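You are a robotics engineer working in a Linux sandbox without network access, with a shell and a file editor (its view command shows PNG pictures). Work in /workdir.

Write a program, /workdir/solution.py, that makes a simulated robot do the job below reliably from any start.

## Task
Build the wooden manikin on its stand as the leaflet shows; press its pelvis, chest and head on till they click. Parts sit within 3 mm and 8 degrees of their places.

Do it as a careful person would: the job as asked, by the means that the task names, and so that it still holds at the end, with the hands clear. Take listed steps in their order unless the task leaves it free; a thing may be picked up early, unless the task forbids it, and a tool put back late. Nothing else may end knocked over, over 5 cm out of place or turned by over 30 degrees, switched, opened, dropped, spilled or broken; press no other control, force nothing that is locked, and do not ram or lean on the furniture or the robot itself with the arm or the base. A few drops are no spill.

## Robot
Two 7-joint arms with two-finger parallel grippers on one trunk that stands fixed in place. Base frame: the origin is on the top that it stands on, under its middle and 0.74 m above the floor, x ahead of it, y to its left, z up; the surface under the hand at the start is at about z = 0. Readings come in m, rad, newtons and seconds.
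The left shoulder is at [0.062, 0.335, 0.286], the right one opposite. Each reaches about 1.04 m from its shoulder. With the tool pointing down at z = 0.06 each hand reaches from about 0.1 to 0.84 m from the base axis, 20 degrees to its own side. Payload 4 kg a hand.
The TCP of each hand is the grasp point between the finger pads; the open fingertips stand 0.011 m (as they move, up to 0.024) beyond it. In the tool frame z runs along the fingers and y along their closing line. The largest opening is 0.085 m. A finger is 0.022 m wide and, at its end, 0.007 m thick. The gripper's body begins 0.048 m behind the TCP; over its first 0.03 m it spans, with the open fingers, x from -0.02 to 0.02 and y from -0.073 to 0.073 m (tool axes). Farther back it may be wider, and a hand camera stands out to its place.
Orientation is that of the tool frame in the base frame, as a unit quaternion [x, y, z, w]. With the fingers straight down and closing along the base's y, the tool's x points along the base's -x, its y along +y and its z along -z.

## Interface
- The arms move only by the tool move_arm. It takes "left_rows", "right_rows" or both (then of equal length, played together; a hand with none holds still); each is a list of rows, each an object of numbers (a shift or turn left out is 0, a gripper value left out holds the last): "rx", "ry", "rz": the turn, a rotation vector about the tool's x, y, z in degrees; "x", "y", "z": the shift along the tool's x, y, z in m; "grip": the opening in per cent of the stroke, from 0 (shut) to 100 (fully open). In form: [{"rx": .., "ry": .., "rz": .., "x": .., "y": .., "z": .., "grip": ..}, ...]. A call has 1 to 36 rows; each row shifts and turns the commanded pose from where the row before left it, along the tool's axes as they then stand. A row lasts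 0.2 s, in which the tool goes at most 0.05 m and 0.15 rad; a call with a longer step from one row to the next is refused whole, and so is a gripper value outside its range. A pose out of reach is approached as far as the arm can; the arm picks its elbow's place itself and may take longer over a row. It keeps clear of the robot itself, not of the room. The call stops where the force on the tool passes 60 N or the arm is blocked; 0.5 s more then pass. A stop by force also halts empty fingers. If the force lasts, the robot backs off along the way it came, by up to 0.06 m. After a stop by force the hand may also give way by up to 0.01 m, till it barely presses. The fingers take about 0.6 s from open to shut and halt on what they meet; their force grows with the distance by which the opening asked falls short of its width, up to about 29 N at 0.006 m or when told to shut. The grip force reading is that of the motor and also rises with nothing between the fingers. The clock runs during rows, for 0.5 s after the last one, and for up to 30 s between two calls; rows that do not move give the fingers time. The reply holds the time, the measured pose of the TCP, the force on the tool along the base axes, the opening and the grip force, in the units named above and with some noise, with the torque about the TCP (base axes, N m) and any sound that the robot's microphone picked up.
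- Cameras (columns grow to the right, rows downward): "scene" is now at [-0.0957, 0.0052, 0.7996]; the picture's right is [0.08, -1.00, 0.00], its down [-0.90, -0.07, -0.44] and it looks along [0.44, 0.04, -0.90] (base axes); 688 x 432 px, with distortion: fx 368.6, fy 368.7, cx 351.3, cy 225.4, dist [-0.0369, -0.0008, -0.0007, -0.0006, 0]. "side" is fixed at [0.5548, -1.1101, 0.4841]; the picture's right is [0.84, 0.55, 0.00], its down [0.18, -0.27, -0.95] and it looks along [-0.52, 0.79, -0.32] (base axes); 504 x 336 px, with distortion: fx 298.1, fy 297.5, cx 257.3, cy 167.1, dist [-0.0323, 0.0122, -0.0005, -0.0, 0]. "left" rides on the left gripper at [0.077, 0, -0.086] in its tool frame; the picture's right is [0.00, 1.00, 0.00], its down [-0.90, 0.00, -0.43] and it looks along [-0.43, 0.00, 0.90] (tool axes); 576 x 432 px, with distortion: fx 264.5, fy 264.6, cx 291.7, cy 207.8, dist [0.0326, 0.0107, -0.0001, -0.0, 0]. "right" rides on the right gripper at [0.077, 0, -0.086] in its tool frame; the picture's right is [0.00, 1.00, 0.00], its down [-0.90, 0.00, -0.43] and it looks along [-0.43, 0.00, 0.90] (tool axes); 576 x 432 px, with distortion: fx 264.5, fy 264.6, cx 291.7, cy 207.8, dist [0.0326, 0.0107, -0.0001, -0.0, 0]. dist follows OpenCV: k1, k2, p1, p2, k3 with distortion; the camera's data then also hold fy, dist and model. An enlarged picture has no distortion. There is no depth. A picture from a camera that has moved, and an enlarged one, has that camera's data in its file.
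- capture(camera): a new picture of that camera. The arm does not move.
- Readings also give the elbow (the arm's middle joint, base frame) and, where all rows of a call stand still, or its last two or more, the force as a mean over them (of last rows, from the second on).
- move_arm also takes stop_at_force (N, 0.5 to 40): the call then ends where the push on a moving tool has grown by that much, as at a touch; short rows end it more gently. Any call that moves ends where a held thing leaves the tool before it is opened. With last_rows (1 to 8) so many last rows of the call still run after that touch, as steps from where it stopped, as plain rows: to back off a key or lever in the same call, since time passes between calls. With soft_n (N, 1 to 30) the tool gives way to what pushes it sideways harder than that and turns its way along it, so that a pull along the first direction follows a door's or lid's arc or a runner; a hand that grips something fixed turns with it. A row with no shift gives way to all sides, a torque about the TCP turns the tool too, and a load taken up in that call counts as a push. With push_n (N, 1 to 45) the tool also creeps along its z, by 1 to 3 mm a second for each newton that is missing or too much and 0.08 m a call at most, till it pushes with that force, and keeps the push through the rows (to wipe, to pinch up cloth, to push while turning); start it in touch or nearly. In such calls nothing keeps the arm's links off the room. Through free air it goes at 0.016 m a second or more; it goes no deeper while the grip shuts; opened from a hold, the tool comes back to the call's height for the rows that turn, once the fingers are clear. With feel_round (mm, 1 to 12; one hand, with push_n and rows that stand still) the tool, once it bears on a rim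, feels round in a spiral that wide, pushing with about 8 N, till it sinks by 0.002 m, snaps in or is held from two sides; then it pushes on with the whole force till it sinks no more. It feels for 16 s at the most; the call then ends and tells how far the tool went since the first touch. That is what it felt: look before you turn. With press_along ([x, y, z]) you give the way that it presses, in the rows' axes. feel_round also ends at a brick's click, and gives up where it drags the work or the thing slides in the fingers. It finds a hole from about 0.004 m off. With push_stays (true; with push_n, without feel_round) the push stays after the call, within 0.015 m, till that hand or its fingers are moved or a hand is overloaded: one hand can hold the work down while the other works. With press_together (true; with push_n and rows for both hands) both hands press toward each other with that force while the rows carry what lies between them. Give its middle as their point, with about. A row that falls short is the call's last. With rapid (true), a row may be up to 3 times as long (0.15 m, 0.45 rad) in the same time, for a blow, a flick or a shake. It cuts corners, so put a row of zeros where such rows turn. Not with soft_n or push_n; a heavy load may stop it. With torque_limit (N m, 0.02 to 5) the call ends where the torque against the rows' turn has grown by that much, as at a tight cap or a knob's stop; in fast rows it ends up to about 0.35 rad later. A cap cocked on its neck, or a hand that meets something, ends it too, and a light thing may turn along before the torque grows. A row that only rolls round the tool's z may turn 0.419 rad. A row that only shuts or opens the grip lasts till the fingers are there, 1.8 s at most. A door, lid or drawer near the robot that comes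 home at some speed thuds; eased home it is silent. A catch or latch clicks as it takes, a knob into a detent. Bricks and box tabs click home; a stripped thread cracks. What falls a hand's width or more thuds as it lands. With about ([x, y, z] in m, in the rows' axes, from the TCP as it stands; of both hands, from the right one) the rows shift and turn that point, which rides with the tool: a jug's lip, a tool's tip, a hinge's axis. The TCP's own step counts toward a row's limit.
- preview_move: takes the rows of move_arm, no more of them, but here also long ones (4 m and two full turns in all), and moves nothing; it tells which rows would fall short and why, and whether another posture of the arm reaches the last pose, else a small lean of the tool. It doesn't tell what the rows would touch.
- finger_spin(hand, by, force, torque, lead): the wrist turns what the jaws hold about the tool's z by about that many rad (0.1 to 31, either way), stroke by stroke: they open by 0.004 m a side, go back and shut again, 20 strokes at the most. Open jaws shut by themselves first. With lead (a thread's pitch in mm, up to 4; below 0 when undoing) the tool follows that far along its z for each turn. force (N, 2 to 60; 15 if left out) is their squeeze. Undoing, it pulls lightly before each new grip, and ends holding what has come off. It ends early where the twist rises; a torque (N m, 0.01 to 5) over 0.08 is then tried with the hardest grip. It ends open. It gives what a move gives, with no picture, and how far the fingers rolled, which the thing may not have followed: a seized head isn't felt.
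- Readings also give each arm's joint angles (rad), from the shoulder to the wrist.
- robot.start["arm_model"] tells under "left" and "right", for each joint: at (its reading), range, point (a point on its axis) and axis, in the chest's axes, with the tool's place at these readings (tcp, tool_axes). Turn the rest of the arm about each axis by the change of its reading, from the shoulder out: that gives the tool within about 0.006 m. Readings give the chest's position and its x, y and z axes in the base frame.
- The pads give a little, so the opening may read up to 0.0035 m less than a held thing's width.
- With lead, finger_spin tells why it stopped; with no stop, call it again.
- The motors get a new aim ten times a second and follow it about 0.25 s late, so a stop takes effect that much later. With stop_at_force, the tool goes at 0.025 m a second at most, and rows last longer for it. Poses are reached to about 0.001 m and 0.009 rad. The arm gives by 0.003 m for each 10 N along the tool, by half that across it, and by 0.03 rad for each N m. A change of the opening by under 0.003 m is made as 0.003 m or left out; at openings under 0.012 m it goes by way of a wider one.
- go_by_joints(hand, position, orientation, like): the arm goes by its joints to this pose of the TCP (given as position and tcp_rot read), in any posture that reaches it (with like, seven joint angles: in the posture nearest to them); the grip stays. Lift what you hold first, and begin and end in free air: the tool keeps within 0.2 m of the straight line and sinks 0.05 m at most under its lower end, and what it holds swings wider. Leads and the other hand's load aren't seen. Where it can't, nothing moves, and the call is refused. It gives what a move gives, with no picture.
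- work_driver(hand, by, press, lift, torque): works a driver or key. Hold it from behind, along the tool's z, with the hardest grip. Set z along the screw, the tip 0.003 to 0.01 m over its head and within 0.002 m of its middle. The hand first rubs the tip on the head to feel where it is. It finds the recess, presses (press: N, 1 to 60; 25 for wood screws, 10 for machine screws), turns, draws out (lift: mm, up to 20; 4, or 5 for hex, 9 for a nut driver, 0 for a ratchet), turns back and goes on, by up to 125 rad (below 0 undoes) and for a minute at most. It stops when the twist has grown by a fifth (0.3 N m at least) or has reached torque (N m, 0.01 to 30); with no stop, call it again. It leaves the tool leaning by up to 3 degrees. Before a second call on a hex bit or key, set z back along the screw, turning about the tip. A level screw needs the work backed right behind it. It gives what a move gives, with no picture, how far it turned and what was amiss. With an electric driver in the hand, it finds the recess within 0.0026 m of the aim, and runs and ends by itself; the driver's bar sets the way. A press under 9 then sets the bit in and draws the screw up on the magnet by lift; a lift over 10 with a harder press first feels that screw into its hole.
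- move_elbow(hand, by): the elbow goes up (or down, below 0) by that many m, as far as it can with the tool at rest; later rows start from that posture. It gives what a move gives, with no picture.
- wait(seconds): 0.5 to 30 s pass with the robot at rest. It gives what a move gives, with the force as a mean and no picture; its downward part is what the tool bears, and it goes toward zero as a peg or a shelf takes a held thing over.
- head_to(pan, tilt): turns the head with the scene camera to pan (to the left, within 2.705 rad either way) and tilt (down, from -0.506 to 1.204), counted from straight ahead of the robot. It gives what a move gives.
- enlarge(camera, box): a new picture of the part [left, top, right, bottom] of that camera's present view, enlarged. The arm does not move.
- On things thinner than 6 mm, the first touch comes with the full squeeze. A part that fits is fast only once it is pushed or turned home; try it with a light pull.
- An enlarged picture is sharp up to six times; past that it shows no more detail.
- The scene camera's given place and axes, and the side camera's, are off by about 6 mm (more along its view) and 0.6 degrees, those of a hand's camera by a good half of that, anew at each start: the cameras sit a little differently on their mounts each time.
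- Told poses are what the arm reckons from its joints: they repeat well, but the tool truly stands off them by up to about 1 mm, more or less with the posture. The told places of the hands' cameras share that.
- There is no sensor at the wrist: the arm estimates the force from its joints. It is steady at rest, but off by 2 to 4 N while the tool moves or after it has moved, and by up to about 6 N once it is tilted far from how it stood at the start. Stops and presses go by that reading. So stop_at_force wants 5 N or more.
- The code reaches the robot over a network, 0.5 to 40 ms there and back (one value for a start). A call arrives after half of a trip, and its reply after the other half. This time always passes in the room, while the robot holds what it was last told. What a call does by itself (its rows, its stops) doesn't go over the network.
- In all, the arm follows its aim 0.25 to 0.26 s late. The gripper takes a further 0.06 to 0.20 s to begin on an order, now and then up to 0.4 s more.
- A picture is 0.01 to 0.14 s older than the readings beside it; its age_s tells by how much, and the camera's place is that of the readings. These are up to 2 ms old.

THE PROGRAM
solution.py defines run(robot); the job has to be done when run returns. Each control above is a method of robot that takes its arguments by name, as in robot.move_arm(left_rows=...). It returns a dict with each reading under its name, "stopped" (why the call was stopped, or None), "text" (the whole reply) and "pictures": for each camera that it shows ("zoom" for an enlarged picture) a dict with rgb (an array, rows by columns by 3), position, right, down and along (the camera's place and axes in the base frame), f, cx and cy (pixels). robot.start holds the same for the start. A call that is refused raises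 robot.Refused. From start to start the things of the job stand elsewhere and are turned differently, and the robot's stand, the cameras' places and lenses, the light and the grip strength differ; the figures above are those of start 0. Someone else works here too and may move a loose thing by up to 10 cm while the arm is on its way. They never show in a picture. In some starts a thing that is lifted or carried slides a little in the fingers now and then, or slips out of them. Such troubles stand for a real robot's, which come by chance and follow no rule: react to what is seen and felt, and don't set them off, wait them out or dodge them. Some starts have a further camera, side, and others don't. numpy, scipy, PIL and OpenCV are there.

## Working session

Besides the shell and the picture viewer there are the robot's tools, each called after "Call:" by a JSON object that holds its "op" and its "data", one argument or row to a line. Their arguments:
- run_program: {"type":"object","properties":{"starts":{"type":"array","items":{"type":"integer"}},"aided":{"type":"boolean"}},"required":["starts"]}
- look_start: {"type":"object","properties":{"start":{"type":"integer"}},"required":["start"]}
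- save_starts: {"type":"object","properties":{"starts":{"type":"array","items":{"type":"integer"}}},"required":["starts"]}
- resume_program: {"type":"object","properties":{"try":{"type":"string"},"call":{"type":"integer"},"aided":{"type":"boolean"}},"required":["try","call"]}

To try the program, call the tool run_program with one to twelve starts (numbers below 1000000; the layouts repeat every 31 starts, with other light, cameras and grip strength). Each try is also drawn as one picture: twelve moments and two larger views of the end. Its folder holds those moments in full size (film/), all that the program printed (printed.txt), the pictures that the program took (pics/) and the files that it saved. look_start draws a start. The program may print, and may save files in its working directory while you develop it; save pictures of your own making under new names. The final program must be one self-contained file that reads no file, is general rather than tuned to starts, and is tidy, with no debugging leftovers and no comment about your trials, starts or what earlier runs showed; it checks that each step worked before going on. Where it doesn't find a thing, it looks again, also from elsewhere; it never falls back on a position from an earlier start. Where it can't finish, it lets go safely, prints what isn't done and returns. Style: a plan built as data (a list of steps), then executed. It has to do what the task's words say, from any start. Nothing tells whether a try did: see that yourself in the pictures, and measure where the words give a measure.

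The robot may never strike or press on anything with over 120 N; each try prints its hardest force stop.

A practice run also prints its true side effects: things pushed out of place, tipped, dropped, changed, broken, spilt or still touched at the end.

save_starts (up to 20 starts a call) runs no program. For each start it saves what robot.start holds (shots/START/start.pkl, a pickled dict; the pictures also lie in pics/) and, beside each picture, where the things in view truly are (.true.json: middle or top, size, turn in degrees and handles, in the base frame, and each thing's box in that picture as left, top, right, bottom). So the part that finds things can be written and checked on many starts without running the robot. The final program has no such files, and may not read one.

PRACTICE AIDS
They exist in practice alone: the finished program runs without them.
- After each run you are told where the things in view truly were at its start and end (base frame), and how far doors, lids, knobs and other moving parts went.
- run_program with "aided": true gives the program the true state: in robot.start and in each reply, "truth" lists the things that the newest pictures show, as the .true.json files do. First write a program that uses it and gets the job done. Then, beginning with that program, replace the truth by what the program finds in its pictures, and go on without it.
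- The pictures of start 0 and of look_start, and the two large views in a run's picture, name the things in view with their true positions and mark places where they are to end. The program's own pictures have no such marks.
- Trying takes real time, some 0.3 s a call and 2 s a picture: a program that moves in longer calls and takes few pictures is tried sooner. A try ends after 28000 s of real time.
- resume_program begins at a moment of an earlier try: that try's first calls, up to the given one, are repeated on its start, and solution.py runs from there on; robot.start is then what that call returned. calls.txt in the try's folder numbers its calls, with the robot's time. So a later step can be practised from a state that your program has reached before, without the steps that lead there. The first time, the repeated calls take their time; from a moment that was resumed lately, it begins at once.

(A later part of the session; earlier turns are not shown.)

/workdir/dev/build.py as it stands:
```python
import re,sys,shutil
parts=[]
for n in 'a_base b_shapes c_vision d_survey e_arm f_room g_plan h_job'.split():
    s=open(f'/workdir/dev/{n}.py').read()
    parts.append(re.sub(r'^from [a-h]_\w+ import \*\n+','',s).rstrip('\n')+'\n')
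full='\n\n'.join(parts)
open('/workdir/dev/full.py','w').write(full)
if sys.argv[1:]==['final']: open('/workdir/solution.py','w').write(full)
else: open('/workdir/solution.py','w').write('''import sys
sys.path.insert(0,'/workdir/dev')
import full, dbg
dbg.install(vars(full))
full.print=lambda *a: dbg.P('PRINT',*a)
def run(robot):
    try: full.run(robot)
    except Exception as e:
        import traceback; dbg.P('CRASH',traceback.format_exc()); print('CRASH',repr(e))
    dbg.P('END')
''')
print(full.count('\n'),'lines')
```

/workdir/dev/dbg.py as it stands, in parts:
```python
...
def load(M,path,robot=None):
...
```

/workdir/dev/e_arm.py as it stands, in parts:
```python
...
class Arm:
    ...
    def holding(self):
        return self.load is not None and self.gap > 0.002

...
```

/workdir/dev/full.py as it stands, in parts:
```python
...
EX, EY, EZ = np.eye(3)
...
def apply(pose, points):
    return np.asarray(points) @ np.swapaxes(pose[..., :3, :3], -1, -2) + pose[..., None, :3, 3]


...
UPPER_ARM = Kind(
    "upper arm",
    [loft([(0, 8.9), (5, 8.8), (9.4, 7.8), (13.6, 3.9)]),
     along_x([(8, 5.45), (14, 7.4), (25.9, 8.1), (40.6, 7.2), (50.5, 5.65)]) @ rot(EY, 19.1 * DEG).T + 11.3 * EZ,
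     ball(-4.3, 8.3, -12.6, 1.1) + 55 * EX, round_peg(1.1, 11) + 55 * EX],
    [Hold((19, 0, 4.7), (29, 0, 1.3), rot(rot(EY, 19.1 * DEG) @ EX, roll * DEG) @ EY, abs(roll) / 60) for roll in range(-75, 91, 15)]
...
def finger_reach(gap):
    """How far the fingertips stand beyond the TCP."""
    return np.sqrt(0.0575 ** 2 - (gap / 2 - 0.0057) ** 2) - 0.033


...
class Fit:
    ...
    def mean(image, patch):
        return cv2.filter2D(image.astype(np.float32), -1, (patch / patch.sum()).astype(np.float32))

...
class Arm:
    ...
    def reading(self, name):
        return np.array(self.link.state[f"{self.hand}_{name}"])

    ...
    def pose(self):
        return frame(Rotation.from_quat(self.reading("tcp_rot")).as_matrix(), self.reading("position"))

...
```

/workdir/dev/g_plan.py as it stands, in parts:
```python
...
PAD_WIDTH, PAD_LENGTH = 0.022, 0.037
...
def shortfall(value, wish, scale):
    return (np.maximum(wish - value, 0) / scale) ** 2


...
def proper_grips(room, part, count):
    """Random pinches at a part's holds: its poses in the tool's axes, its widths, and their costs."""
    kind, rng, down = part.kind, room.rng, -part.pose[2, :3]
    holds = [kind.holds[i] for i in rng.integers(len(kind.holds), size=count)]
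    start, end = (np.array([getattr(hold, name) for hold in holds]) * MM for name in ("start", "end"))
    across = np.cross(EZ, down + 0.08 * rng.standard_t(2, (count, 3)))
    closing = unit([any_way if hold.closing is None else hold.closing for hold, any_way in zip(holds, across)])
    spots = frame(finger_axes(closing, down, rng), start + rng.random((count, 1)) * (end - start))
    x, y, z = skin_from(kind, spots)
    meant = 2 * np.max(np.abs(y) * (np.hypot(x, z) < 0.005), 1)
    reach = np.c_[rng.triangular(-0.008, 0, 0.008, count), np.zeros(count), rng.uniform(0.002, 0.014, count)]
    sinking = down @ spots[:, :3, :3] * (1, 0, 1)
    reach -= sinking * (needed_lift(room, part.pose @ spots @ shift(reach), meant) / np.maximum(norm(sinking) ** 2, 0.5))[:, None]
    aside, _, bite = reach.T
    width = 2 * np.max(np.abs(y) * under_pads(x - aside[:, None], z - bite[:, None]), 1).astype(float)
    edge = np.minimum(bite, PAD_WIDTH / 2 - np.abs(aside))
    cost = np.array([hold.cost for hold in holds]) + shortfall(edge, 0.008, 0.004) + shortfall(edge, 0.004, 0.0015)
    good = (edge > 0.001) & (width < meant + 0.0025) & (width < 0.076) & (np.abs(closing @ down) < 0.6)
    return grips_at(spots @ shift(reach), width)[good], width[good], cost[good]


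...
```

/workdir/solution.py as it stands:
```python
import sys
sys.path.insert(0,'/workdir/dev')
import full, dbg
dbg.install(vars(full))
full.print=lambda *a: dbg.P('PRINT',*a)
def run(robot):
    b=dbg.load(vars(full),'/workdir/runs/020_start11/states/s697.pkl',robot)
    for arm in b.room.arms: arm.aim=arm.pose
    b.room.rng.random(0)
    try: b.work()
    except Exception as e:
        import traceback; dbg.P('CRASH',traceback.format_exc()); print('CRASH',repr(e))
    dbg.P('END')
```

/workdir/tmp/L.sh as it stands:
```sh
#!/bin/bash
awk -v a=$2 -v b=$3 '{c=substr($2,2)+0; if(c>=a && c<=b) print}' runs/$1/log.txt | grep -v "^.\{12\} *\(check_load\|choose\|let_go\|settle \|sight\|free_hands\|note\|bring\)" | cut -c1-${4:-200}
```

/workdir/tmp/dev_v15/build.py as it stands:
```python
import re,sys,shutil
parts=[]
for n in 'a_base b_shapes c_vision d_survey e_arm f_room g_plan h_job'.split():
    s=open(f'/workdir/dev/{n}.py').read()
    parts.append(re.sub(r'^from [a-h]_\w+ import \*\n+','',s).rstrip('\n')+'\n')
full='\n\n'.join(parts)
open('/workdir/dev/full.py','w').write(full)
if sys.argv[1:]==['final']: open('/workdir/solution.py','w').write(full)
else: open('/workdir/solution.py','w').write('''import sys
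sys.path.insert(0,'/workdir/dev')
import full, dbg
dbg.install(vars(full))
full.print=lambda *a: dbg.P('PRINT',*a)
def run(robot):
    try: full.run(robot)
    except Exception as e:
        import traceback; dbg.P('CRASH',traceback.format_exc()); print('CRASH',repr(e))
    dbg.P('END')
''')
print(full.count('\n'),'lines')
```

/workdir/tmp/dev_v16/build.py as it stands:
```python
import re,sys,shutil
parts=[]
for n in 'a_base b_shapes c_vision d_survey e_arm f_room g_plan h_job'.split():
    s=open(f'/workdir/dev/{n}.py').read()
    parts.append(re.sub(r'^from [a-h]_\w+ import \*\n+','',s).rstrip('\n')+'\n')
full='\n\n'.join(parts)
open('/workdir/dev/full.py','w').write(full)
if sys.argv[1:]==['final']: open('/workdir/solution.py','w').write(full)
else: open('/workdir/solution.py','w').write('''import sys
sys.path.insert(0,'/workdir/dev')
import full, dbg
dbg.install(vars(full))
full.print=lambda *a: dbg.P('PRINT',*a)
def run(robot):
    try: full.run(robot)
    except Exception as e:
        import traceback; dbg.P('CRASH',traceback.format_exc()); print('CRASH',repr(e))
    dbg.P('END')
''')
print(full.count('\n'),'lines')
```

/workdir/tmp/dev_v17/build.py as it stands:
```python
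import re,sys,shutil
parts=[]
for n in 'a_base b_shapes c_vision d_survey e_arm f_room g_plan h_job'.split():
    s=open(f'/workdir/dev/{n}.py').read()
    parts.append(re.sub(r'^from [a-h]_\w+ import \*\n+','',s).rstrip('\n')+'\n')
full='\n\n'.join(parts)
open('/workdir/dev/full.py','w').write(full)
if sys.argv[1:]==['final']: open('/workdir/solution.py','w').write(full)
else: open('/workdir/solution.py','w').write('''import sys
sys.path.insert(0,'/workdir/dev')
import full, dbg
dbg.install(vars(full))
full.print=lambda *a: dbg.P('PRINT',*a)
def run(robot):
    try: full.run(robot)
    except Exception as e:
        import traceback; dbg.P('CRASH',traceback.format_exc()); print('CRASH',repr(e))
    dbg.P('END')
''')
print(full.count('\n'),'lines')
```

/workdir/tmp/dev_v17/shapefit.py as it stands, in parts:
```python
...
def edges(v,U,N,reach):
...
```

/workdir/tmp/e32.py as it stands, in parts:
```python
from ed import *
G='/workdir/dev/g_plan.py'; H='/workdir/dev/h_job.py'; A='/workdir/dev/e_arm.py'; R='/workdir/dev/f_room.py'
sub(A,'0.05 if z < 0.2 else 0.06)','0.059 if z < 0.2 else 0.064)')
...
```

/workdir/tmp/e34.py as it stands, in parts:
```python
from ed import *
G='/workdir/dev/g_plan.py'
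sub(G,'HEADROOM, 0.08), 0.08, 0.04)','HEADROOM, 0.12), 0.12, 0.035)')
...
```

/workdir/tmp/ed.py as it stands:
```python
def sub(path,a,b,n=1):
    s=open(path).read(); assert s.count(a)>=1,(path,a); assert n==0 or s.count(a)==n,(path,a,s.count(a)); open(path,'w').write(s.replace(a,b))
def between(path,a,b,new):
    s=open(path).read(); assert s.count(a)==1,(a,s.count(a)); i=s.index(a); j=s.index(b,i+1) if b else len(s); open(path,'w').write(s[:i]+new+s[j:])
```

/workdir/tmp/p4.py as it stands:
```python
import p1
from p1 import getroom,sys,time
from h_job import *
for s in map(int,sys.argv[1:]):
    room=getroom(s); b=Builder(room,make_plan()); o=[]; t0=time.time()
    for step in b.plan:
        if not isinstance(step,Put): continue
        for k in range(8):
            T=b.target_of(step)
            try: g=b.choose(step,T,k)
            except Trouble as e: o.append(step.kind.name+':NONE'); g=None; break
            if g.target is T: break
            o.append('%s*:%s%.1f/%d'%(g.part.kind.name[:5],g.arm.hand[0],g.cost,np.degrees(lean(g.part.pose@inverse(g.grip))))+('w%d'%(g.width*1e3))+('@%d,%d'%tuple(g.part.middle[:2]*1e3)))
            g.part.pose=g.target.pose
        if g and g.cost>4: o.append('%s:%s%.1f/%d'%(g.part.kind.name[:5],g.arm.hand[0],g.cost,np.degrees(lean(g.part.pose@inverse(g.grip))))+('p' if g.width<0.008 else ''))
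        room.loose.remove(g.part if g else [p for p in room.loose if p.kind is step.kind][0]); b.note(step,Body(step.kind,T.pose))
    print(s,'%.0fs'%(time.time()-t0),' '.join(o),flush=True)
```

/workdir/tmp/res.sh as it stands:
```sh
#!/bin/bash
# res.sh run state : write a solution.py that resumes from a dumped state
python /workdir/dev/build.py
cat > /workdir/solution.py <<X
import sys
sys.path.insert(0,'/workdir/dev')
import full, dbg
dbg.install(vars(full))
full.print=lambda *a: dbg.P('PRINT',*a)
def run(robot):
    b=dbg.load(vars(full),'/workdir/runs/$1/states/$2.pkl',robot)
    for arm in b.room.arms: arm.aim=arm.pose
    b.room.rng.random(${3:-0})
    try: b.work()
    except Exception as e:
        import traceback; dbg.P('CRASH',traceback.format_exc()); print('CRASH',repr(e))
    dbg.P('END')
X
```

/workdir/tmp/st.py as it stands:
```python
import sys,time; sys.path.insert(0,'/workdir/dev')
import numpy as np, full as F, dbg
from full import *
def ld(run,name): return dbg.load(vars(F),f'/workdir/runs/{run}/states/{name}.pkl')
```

Call:
{"op": "resume_program", "data": {
  "try": "020_start11",
  "call": 697
}}

```text
start 11: the program ran to its end; ended at 1211 s after 59 calls; force stops 0; side effects: none; picture: runs/023_start11/film.png
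truly, at the start (base frame, m): manikin foot middle [0.394, 0.199, 0.016], turned -26.0 degrees; manikin shin middle [0.423, -0.149, 0.036], turned -176.0 degrees; manikin thigh middle [0.176, 0.313, 0.036], turned -177.0 degrees; manikin foot middle [0.404, 0.006, 0.016], turned 22.0 degrees; manikin shin middle [0.145, -0.077, 0.036], turned 106.0 degrees; manikin thigh middle [0.273, -0.379, 0.05], turned -79.0 degrees; manikin waist middle [0.144, 0.165, 0.009], turned -59.0 degrees; manikin upper arm middle [0.252, 0.313, 0.008], turned -23.0 degrees; manikin forearm middle [0.246, -0.266, 0.052], turned -111.0 degrees; manikin upper arm middle [0.147, -0.344, 0.015], turned -80.0 degrees; manikin forearm middle [0.22, -0.331, 0.052], turned -111.0 degrees; manikin pelvis middle [0.116, 0.206, 0.013], turned -42.0 degrees; manikin chest middle [0.122, -0.192, 0.017], turned 33.0 degrees; manikin head middle [0.421, -0.068, 0.014], turned 55.0 degrees; peg board middle [0.283, 0.18, 0.021], turned -90.0 degrees; manikin leaflet middle [0.595, -0.058, 0.133], turned -87.0 degrees
truly, at the end (base frame, m): manikin foot middle [0.241, 0.008, 0.026], turned -90.0 degrees; manikin shin middle [0.25, -0.027, 0.067], turned -87.0 degrees; manikin thigh middle [0.25, -0.027, 0.128], turned 143.0 degrees; manikin foot middle [0.241, -0.027, 0.026], turned -89.0 degrees; manikin shin middle [0.25, 0.007, 0.067], turned 123.0 degrees; manikin thigh middle [0.25, 0.007, 0.128], turned 23.0 degrees; manikin waist middle [0.25, -0.01, 0.198], turned -96.0 degrees; manikin upper arm middle [0.25, -0.075, 0.245], turned -90.0 degrees; manikin forearm middle [0.246, -0.266, 0.052], turned -111.0 degrees; manikin upper arm middle [0.474, -0.251, 0.008], turned -156.0 degrees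; manikin forearm middle [0.394, -0.111, 0.038], turned -72.0 degrees; manikin pelvis middle [0.25, -0.01, 0.188], turned -90.0 degrees; manikin chest middle [0.25, -0.01, 0.243], turned -90.0 degrees; manikin head middle [0.25, -0.01, 0.289], turned 49.0 degrees; acrylic pane middle [0.33, -0.68, 0.053], turned -90.0 degrees; window mount middle [0.37, -0.68, 0.053], turned -90.0 degrees
```

```bash
cd /workdir; cat > tmp/S.sh <<'E'
#!/bin/bash
# summary of a run: troubles, detours, costly grasps
for d in /workdir/runs/$1*; do echo "== $(basename $d)"; grep "PRINT\|CRASH\|NOVIEW\|ALT\|REFUSED\|reopen\|Traceback\|ODD\|rise8)\|cost\([4-9]\|[1-9][0-9]\)\." $d/log.txt | cut -c1-${2:-170}; done
E
chmod +x tmp/S.sh; tmp/S.sh 023
```

```text
== 023_start11
    7 c0     pick G(left forearm@[ 219.53 -330.6    53.15] w14.7 gap19.7 cost10.0 z[-0.08 -0.12 -0.99] rise8)
   26 c28    pick G(right upper arm@[ 146.09 -343.19   15.86] w72.7 gap77.7 cost8.0 z[-0.69  0.01 -0.72] rise8)
   37 c49   PRINT Trouble at 'put on the right upper arm': the right arm was stopped on its way: stopped (right hand): the held thing left the tool; the commanded pose is
   38 c50       fit8 fit_load ALT21/27 upper arm d[-9.4 -0.1 -4.9] r[-0.1 75.1  0.2] 2-55/77 a0.12 
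   51 c50   PRINT Trouble at 'put on the right upper arm': there is no place to set the upper arm down.
   54 c51       fit10 fit_load ALT21/27 upper arm d[-8.6 -0.  -4.4] r[ 1.2 75.4 -0.3] 1-73/86 a0.08 
   68 c51   PRINT Trouble at 'put on the right upper arm': there is no place to set the upper arm down.
   71 c52       fit12 fit_load ALT21/27 upper arm d[-8.6 -0.  -4.4] r[ 1.1 75.4 -0.3] 1-74/86 a0.08 
   85 c52   PRINT Trouble at 'put on the right upper arm': there is no place to set the upper arm down.
   88 c53       fit14 fit_load ALT21/27 upper arm d[-8.4  0.  -4.4] r[ 1.3 75.5 -0.4] 2-74/86 a0.09 
  101 c53   PRINT Trouble at 'put on the right upper arm': there is no place to set the upper arm down.
  105 c54       fit16 fit_load ALT21/27 upper arm d[-8.6 -0.  -4.4] r[ 1.2 75.4 -0.3] 1-74/86 a0.08 
  118 c54   PRINT Trouble at 'put on the right upper arm': there is no place to set the upper arm down.
  122 c55       fit18 fit_load ALT21/27 upper arm d[-8.6 -0.  -4.4] r[ 1.2 75.4 -0.3] 1-74/86 a0.08 
  136 c55   PRINT Trouble at 'put on the right upper arm': there is no place to set the upper arm down.
  139 c56      fit20 fit_load ALT21/27 upper arm d[-8.6 -0.  -4.4] r[ 1.2 75.4 -0.3] 1-74/86 a0.08 
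  153 c56   PRINT While letting go: there is no place to set the upper arm down.
  156 c57      fit22 fit_load ALT21/27 upper arm d[-8.6 -0.  -4.4] r[ 1.2 75.4 -0.3] 1-74/86 a0.08 
  169 c57   PRINT While letting go: there is no place to set the upper arm down.
  173 c59   PRINT Not done: put on the right upper arm; put on the left forearm; put on the right forearm; look the figure over; take the hands away.
```

```bash
cd /workdir; tmp/L.sh 023_start11 28 51 260; grep -h "held thing left" runs/0[12]*/log.txt | grep " > " | cut -c1-220; cd tmp; python - <<'E'
from st import *
for n in ('t49','t50','t51'):
    try:
        b=ld('023_start11',n); a=b.room.arms[1]; print(n,a.gap,a.reading('grip_force'),a.pose[:3,3])
    except Exception as e: print(n,e)
E
```

```text
   22 c28     fit4 set_down forearm d[0.1 0.2 1. ] r[-0.2  0.4  1.8] 87-19/106,96-0/96 a0.88 
   26 c28    pick G(right upper arm@[ 146.09 -343.19   15.86] w72.7 gap77.7 cost8.0 z[-0.69  0.01 -0.72] rise8)
   32 c38     fit5 pick upper arm d[0.8 0.6 0.2] r[ 0.3 -0.2  0.9] 230-0/235,231-3/240 a0.98 
   33 c40       > move_arm right {'stop_at_force': 8} None [] pos [ 150.4 -345.4   30.4] F [ 0.3 -1.7 -4. ]
   35 c47      fit6 fit_load upper arm d[-0.  -0.1  0.1] r[ 0.2  2.5 -0.6] 202-2/216 a0.96 
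   35 c47    set_down right 
   37 c49        > go_by_joints right {'hand': 'right'} stopped (right hand): the held thing left the tool; the commanded pose is now the measured one [] pos [ 426.4 -250.1  125.1] F [-2.1  1.7 -4.9]
   37 c49      !! Trouble the right arm was stopped on its way: stopped (right hand): the held thing left the tool; the commanded pose is now the measured one
   37 c49   PRINT Trouble at 'put on the right upper arm': the right arm was stopped on its way: stopped (right hand): the held thing left the tool; the commanded pose is now the measured one.
   37 c49   recover
   37 c49     put_aside right
   37 c50       fit7 fit_load upper arm d[ 0.4 -0.2  0.2] r[-0.1  0.2  0.3] 1-149/170 a0.04 
   38 c50       fit8 fit_load ALT21/27 upper arm d[-9.4 -0.1 -4.9] r[-0.1 75.1  0.2] 2-55/77 a0.12 
   51 c50      !! Trouble there is no place to set the upper arm down
   51 c50   PRINT Trouble at 'put on the right upper arm': there is no place to set the upper arm down.
   51 c50   recover
   51 c50     put_aside right
   54 c51       fit9 fit_load upper arm d[ 0.5 -0.   0.3] r[ 0.2  0.2 -0.3] 4-158/167 a0.06 
   54 c51       fit10 fit_load ALT21/27 upper arm d[-8.6 -0.  -4.4] r[ 1.2 75.4 -0.3] 1-73/86 a0.08 
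   68 c51      !! Trouble there is no place to set the upper arm down
   68 c51   PRINT Trouble at 'put on the right upper arm': there is no place to set the upper arm down.
   68 c51   recover
   68 c51     put_aside right
  395 c509      > move_arm left {} stopped in row 5 (left hand): the held thing left the tool; the commanded pose is now the measured one [] pos [ 435.3 -284.8   89.9] F [-2.  -1.3  1.4]
  263 c395      > move_arm left {} stopped in row 4 (left hand): the held thing left the tool; the commanded pose is now the measured one [] pos [239.8 297.6 107.1] F [ 0.1 -3.  -1.1]
  279 c414      > move_arm left {} stopped in row 8 (left hand): the held thing left the tool; the commanded pose is now the measured one [] pos [147.7 683.  128.7] F [-1.9 -2.1  0. ]
  493 c725         > go_by_joints left {'hand': 'left'} stopped (left hand): the held thing left the tool; the commanded pose is now the measured one ['heard: thud'] pos [363.6 564.2 325.1] F [-0.1 -2.7 -0.9]
  685 c1018      > go_by_joints left {'hand': 'left'} stopped (left hand): the held thing left the tool; the commanded pose is now the measured one ['heard: thud'] pos [320.7 358.5 172.8] F [ 3.5 -0.3 -0.6]
  538 c742         > go_by_joints right {'hand': 'right'} stopped (right hand): the held thing left the tool; the commanded pose is now the measured one ['heard: thud'] pos [364.5 -62.  219.1] F [ 0.7 -1.8 -2.1]
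  469 c699       > go_by_joints left {'hand': 'left'} stopped (left hand): the held thing left the tool; the commanded pose is now the measured one ['heard: thud'] pos [330.1 180.6 241. ] F [0.4 0.4 1.6]
 1580 c1338      > move_arm left {} stopped in row 2 (left hand): the held thing left the tool; the commanded pose is now the measured one [] pos [337.1 163.6 119.7] F [-0.9 -1.4  1.8]
 1973 c1551      > go_by_joints right {'hand': 'right'} stopped (right hand): the held thing left the tool; the commanded pose is now the measured one ['heard: thud'] pos [ 416.5 -263.4  135.6] F [ 0.   0.8 -2.2]
 2537 c1886      > go_by_joints left {'hand': 'left'} stopped (left hand): the held thing left the tool; the commanded pose is now the measured one ['heard: thud'] pos [403.6  97.4 140.2] F [-1.2 -1.1  0.9]
 2647 c1954      > go_by_joints left {'hand': 'left'} stopped (left hand): the held thing left the tool; the commanded pose is now the measured one ['heard: thud'] pos [400.4 -91.1 145. ] F [-0.2 -1.4  1.1]
  314 c430       > go_by_joints right {'hand': 'right'} stopped (right hand): the held thing left the tool; the commanded pose is now the measured one [] pos [265.9 376.5 161.4] F [-0.5 -1.7 -0.5]
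  779 c1098      > go_by_joints left {'hand': 'left'} stopped (left hand): the held thing left the tool; the commanded pose is now the measured one [] pos [304.7 244.9 164.1] F [-0.3 -0.1 -0.3]
  114 c85       > move_arm left {} stopped in row 7 (left hand): the held thing left the tool; the commanded pose is now the measured one [] pos [167.  108.2 132.4] F [ 1.1 -0.3 -0.3]
  883 c843      > move_arm left {} stopped in row 2 (left hand): the held thing left the tool; the commanded pose is now the measured one [] pos [ 185.5 -329.9   38.2] F [ 0.6 -0.3  2.1]
  429 c553       > go_by_joints left {'hand': 'left'} stopped (left hand): the held thing left the tool; the commanded pose is now the measured one ['heard: thud'] pos [448.7 189.8 134.5] F [-1.8  2.3 -0.9]
   37 c49        > go_by_joints right {'hand': 'right'} stopped (right hand): the held thing left the tool; the commanded pose is now the measured one [] pos [ 426.4 -250.1  125.1] F [-2.1  1.7 -4.9]
t49 0.0029 2.0 [ 0.43 -0.25  0.13]
t50 0.0029 2.0 [ 0.43 -0.25  0.13]
t51 0.0029 2.0 [ 0.43 -0.25  0.13]
```

```bash
cd /workdir/tmp; python - <<'E'
from st import *
import glob
v=[]
for f in glob.glob('/workdir/runs/0[12]*/states/[tw]*.pkl'):
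    try: b=dbg.load(vars(F),f)
    except Exception as e: continue
    for a in b.room.arms:
        if a.load is not None: v.append((round(a.gap*1e3,1),float(a.reading('grip_force')),f[14:26]))
print(sorted(set(v),key=lambda x:x[1]))
E
```

```text
[(2.9, 2.0, '023_start11/'), (0.0, 23.4, '020_start14/'), (0.0, 23.9, '020_start1/s'), (0.0, 26.6, '016_start11/'), (0.0, 27.5, '016_start11/'), (47.6, 28.2, '020_start14/'), (0.0, 28.3, '016_start11/'), (0.0, 28.7, '016_start11/'), (58.0, 29.3, '016_start12/'), (58.0, 29.5, '016_start12/'), (0.0, 29.7, '016_start8/s'), (58.0, 29.8, '016_start12/'), (15.7, 30.7, '020_start1/s'), (0.0, 30.7, '016_start8/s'), (5.5, 35.1, '016_start9/s'), (14.8, 35.8, '016_start11/'), (5.7, 36.1, '020_start4/s'), (57.6, 36.5, '016_start6/s'), (22.8, 36.7, '016_start6/s'), (28.9, 36.8, '016_start9/s'), (49.9, 36.8, '016_start6/s'), (19.7, 36.9, '016_start6/s'), (22.8, 37.0, '016_start9/s'), (29.1, 37.8, '016_start10/'), (29.1, 38.1, '016_start10/'), (19.8, 38.2, '016_start8/s'), (16.4, 42.4, '020_start13/'), (16.4, 42.7, '020_start13/'), (19.6, 43.2, '020_start13/')]
```

```bash
cd /workdir/tmp; python - <<'E'
from ed import *
sub('/workdir/dev/e_arm.py','return self.load is not None and self.gap > 0.002','return self.load is not None and self.gap > 0.002 and self.reading("grip_force") > 8')
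E
./res.sh 020_start11 s697 5
```

```text
2324 lines
```

Call:
{"op": "resume_program", "data": {
  "try": "020_start11",
  "call": 697
}}

```text
start 11: the program ran to its end; ended at 1504 s after 289 calls; force stops 0; side effects: none; picture: runs/024_start11/film.png
truly, at the start (base frame, m): manikin foot middle [0.394, 0.199, 0.016], turned -26.0 degrees; manikin shin middle [0.423, -0.149, 0.036], turned -176.0 degrees; manikin thigh middle [0.176, 0.313, 0.036], turned -177.0 degrees; manikin foot middle [0.404, 0.006, 0.016], turned 22.0 degrees; manikin shin middle [0.145, -0.077, 0.036], turned 106.0 degrees; manikin thigh middle [0.273, -0.379, 0.05], turned -79.0 degrees; manikin waist middle [0.144, 0.165, 0.009], turned -59.0 degrees; manikin upper arm middle [0.252, 0.313, 0.008], turned -23.0 degrees; manikin forearm middle [0.246, -0.266, 0.052], turned -111.0 degrees; manikin upper arm middle [0.147, -0.344, 0.015], turned -80.0 degrees; manikin forearm middle [0.22, -0.331, 0.052], turned -111.0 degrees; manikin pelvis middle [0.116, 0.206, 0.013], turned -42.0 degrees; manikin chest middle [0.122, -0.192, 0.017], turned 33.0 degrees; manikin head middle [0.421, -0.068, 0.014], turned 55.0 degrees; peg board middle [0.283, 0.18, 0.021], turned -90.0 degrees; manikin leaflet middle [0.595, -0.058, 0.133], turned -87.0 degrees
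truly, at the end (base frame, m): manikin foot middle [0.241, 0.008, 0.026], turned -90.0 degrees; manikin shin middle [0.25, -0.027, 0.067], turned -87.0 degrees; manikin thigh middle [0.25, -0.027, 0.128], turned 143.0 degrees; manikin foot middle [0.241, -0.027, 0.026], turned -89.0 degrees; manikin shin middle [0.25, 0.007, 0.067], turned 123.0 degrees; manikin thigh middle [0.25, 0.007, 0.128], turned 23.0 degrees; manikin waist middle [0.25, -0.01, 0.198], turned -96.0 degrees; manikin upper arm middle [0.25, -0.075, 0.245], turned -90.0 degrees; manikin forearm middle [0.25, 0.086, 0.281], turned -89.0 degrees; manikin upper arm middle [0.25, 0.055, 0.245], turned 90.0 degrees; manikin forearm middle [0.25, -0.106, 0.281], turned 91.0 degrees; manikin pelvis middle [0.25, -0.01, 0.188], turned -90.0 degrees; manikin chest middle [0.25, -0.01, 0.243], turned -90.0 degrees; manikin head middle [0.25, -0.01, 0.289], turned 49.0 degrees; acrylic pane middle [0.33, -0.68, 0.053], turned -90.0 degrees; window mount middle [0.37, -0.68, 0.053], turned -90.0 degrees
```

```bash
cd /workdir; tmp/S.sh 024
```

```text
== 024_start11
    6 c0     pick G(left forearm@[ 219.53 -330.6    53.15] w14.4 gap19.4 cost9.0 z[ 0.08 -0.05 -1.  ] rise8)
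   27 c28    pick G(right upper arm@[ 146.09 -343.19   15.86] w72.7 gap77.7 cost8.0 z[-0.79 -0.03 -0.62] rise8)
   38 c48        > REFUSED go_by_joints go_by_joints was refused: it found no way there; nothing moved {'hand': '', 'position': array([ 0.42, -0.02,  0.13]), 'orientation
   42 c50   PRINT Trouble at 'put on the right upper arm': the right arm was stopped on its way: stopped (right hand): the held thing left the tool; the commanded pose is
  116 c120        > REFUSED go_by_joints go_by_joints was refused: it found no way there; nothing moved {'hand': '', 'position': array([0.63, 0.  , 0.87]), 'orientation':
  207 c289  PRINT The manikin is built.
```

```bash
cd /workdir; tmp/L.sh 024_start11 28 52 260; sed -n 735,750p runs/024_start11/calls.txt; sed -n 735,748p runs/023_start11/calls.txt; cd tmp; cat > c6.py <<'E'
from st import *
np.set_printoptions(precision=1,suppress=True)
for r,n in (('023_start11','t49'),('024_start11','t50')):
    b=ld(r,n); arm=b.room.arms[1]; T=arm.load.pose; w=0.072
    P=apply(T,UPPER_ARM.corners)-finger_reach(w)*EZ
    print(T[:3,:3]*100)
    for s in (1,-1):
        y=s*P[:,1]; t=y>y.max()-0.0003; print(s,y.max()*1e3,P[t].mean(0)*1e3)
E
python c6.py
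```

```text
   23 c28     fit4 set_down forearm d[-0.4  0.3  1.5] r[-0.   0.  -1.5] 117-3/121,114-1/115 a0.96 
   27 c28    pick G(right upper arm@[ 146.09 -343.19   15.86] w72.7 gap77.7 cost8.0 z[-0.79 -0.03 -0.62] rise8)
   33 c37     fit5 pick upper arm d[ 1.  -0.5  0.4] r[ 0.2 -1.1  0.2] 222-1/225,183-1/186 a0.98 
   34 c39       > move_arm right {'stop_at_force': 8} None [] pos [ 153.  -346.2   30.1] F [ 0.4 -1.  -4.5]
   36 c46      fit6 fit_load upper arm d[ 1.  -0.2  0.6] r[-0.1  0.2  0.7] 200-1/206 a0.97 
   36 c46    set_down right 
   38 c48        > REFUSED go_by_joints go_by_joints was refused: it found no way there; nothing moved {'hand': '', 'position': array([ 0.42, -0.02,  0.13]), 'orientation': array([ 0.43,  0.79,  0.32, -0.32]), 'like': array([-0.09,  0.79, -0.37,  1.9 , -0.94, 
   42 c50        > go_by_joints right {'hand': 'right'} stopped (right hand): the held thing left the tool; the commanded pose is now the measured one ['heard: thud'] pos [395.5 -38.3 131.6] F [ 1.9 -0.1 -1.7]
   42 c50      !! Trouble the right arm was stopped on its way: stopped (right hand): the held thing left the tool; the commanded pose is now the measured one
   42 c50   PRINT Trouble at 'put on the right upper arm': the right arm was stopped on its way: stopped (right hand): the held thing left the tool; the commanded pose is now the measured one.
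   42 c50   recover
   42 c50    review
735 1100.8 s move_arm
736 1102.1 s move_arm
737 1103.2 s move_arm
738 1104.1 s move_arm
739 1105.2 s move_arm
740 1106.1 s move_arm
741 1107.2 s move_arm
742 1108.8 s move_arm
743 1108.8 s enlarge
744 1111.9 s go_by_joints
745 1119.4 s go_by_joints
746 1125.4 s go_by_joints
747 1127.7 s go_by_joints
748 1130.8 s go_by_joints
749 1136.2 s go_by_joints
750 1136.2 s enlarge
735 1084.6 s enlarge
736 1085.8 s move_arm
737 1087.1 s move_arm
738 1088.2 s move_arm
739 1089.1 s move_arm
740 1090.2 s move_arm
741 1091.1 s move_arm
742 1092.2 s move_arm
743 1093.5 s move_arm
744 1093.5 s enlarge
745 1094.9 s go_by_joints
746 1097.1 s go_by_joints
747 1097.1 s enlarge
748 1110.9 s enlarge
[[-12.   36.1 -92.5]
 [ 99.2   0.1 -12.9]
 [ -4.6 -93.2 -35.8]]
1 36.22980660232337 [ 9.3 36.1 -2.5]
-1 36.53108909790444 [  8.1 -36.5  -3. ]
[[ 14.5 -24.8  95.8]
 [-98.9  -0.1  15. ]
 [ -3.6 -96.9 -24.6]]
1 36.17232619973523 [-8.  36.1 -1.9]
-1 36.587312022779834 [ -7.8 -36.5  -1.9]
```

```bash
cd /workdir/tmp; python - <<'E'
from ed import *
G='/workdir/dev/g_plan.py'
sub(G,'''    edge = np.minimum(bite, PAD_WIDTH / 2 - np.abs(aside))
    cost = np.array([hold.cost for hold in holds]) + shortfall(edge, 0.008, 0.004) + shortfall(edge, 0.004, 0.0015)
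''','''    edges = np.array([bite, PAD_WIDTH / 2 - np.abs(aside)])
    cost = np.array([hold.cost for hold in holds]) + shortfall(edges.min(0), 0.008, 0.004) + shortfall(edges.sum(0), 0.01, 0.0025)
''')
sub(G,'good = (edge > 0.001) &','good = (edges.min(0) > 0.001) &')
E
python ../dev/build.py; (python p4.py 1 2 3 4 5 6 7 > /tmp/o1 2>&1 &) ; python p4.py 8 9 10 11 12 13 14; sleep 5; cat /tmp/o1
```

```text
2324 lines
8 8s pelvi*:l4.6/23w57@207,533
9 8s foot*:l3.9/1w7@258,-190
10 30s pelvi*:l8.6/36w57@174,554 pelvi*:l5.0/29w57@434,485
11 19s foot:l4.7/33p pelvi*:r3.3/25w57@115,206 forea*:r9.9/37w14@219,-330 upper*:r9.9/54w72@146,-342
12 14s foot:l5.1/23p pelvi*:l3.7/25w57@383,762 chest*:r5.8/3w50@143,205
13 68s foot*:r3.8/3w7@119,-5 pelvi*:r4.3/12w57@109,32 chest:l6.7/48p upper*:r8.0/33w72@176,-320 upper*:r8.2/44w72@321,147
14 4s foot:l5.8/38p
1 4s foot:r6.2/36p
2 33s foot*:r7.3/32w5@89,259 foot:r8.8/54p shin*:r6.2/43w19@123,95 upper:l5.4/8
3 8s chest*:l2.4/8w50@339,223 upper:l4.1/13
4 5s chest:r6.4/43p
5 15s pelvi*:l4.6/20w57@216,388 chest*:l4.0/4w50@122,-115 upper:l5.3/15
6 5s foot:r6.2/36p chest:l6.1/33
7 13s pelvi*:r3.5/2w57@112,34 chest*:l3.3/3w50@425,19 upper*:l3.8/50w16@167,347
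```

```bash
cd /workdir; python dev/build.py final; head -5 solution.py
```

```text
2324 lines
"""Builds the wooden manikin on its stand, as the leaflet shows."""
from collections import Counter, deque
from copy import copy
from dataclasses import dataclass, field
from functools import cache, cached_property
```

Call:
{"op": "run_program", "data": {
  "starts": [44]
}}

```text
start 44: the program ran to its end; ended at 1697 s after 1115 calls; force stops 0; side effects: none; picture: runs/025_start44/film.png
truly, at the start (base frame, m): manikin foot middle [0.119, -0.005, 0.016], turned 7.0 degrees; manikin shin middle [0.42, 0.159, 0.036], turned 172.0 degrees; manikin thigh middle [0.439, 0.029, 0.036], turned -87.0 degrees; manikin foot middle [0.114, -0.114, 0.016], turned -66.0 degrees; manikin shin middle [0.388, -0.236, 0.036], turned -161.0 degrees; manikin thigh middle [0.438, 0.106, 0.036], turned 60.0 degrees; manikin waist middle [0.154, 0.287, 0.009], turned 31.0 degrees; manikin upper arm middle [0.365, -0.035, 0.008], turned -87.0 degrees; manikin forearm middle [0.285, -0.25, 0.052], turned -97.0 degrees; manikin upper arm middle [0.176, -0.32, 0.011], turned 83.0 degrees; manikin forearm middle [0.276, -0.319, 0.052], turned -97.0 degrees; manikin pelvis middle [0.109, 0.033, 0.013], turned -10.0 degrees; manikin chest middle [0.138, -0.195, 0.017], turned -93.0 degrees; manikin head middle [0.343, 0.329, 0.014], turned -161.0 degrees; manikin leaflet middle [0.578, -0.018, 0.133], turned -87.0 degrees; ball and cone sketch middle [0.41, -0.68, 0.053], turned -90.0 degrees
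truly, at the end (base frame, m): manikin foot middle [0.241, 0.007, 0.026], turned -90.0 degrees; manikin shin middle [0.25, -0.027, 0.067], turned 5.0 degrees; manikin thigh middle [0.25, -0.027, 0.128], turned -67.0 degrees; manikin foot middle [0.24, -0.027, 0.026], turned -90.0 degrees; manikin shin middle [0.25, 0.007, 0.067], turned -120.0 degrees; manikin thigh middle [0.25, 0.007, 0.128], turned -21.0 degrees; manikin waist middle [0.25, -0.01, 0.198], turned 157.0 degrees; manikin upper arm middle [0.25, -0.075, 0.245], turned -90.0 degrees; manikin forearm middle [0.249, 0.086, 0.281], turned -90.0 degrees; manikin upper arm middle [0.25, 0.055, 0.245], turned 90.0 degrees; manikin forearm middle [0.251, -0.105, 0.281], turned -90.0 degrees; manikin pelvis middle [0.25, -0.01, 0.188], turned -90.0 degrees; manikin chest middle [0.25, -0.01, 0.243], turned -90.0 degrees; manikin head middle [0.25, -0.01, 0.289], turned 36.0 degrees; acrylic pane middle [0.33, -0.68, 0.053], turned -90.0 degrees; window mount middle [0.37, -0.68, 0.053], turned -90.0 degrees
Trouble at 'put on the right foot': the foot does not lie as it seemed to.
The manikin is built.
```

```bash
cd /workdir; cat runs/025*/printed.txt; python dev/build.py
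```

```text
Trouble at 'put on the right foot': the foot does not lie as it seemed to.
The manikin is built.
2324 lines
```

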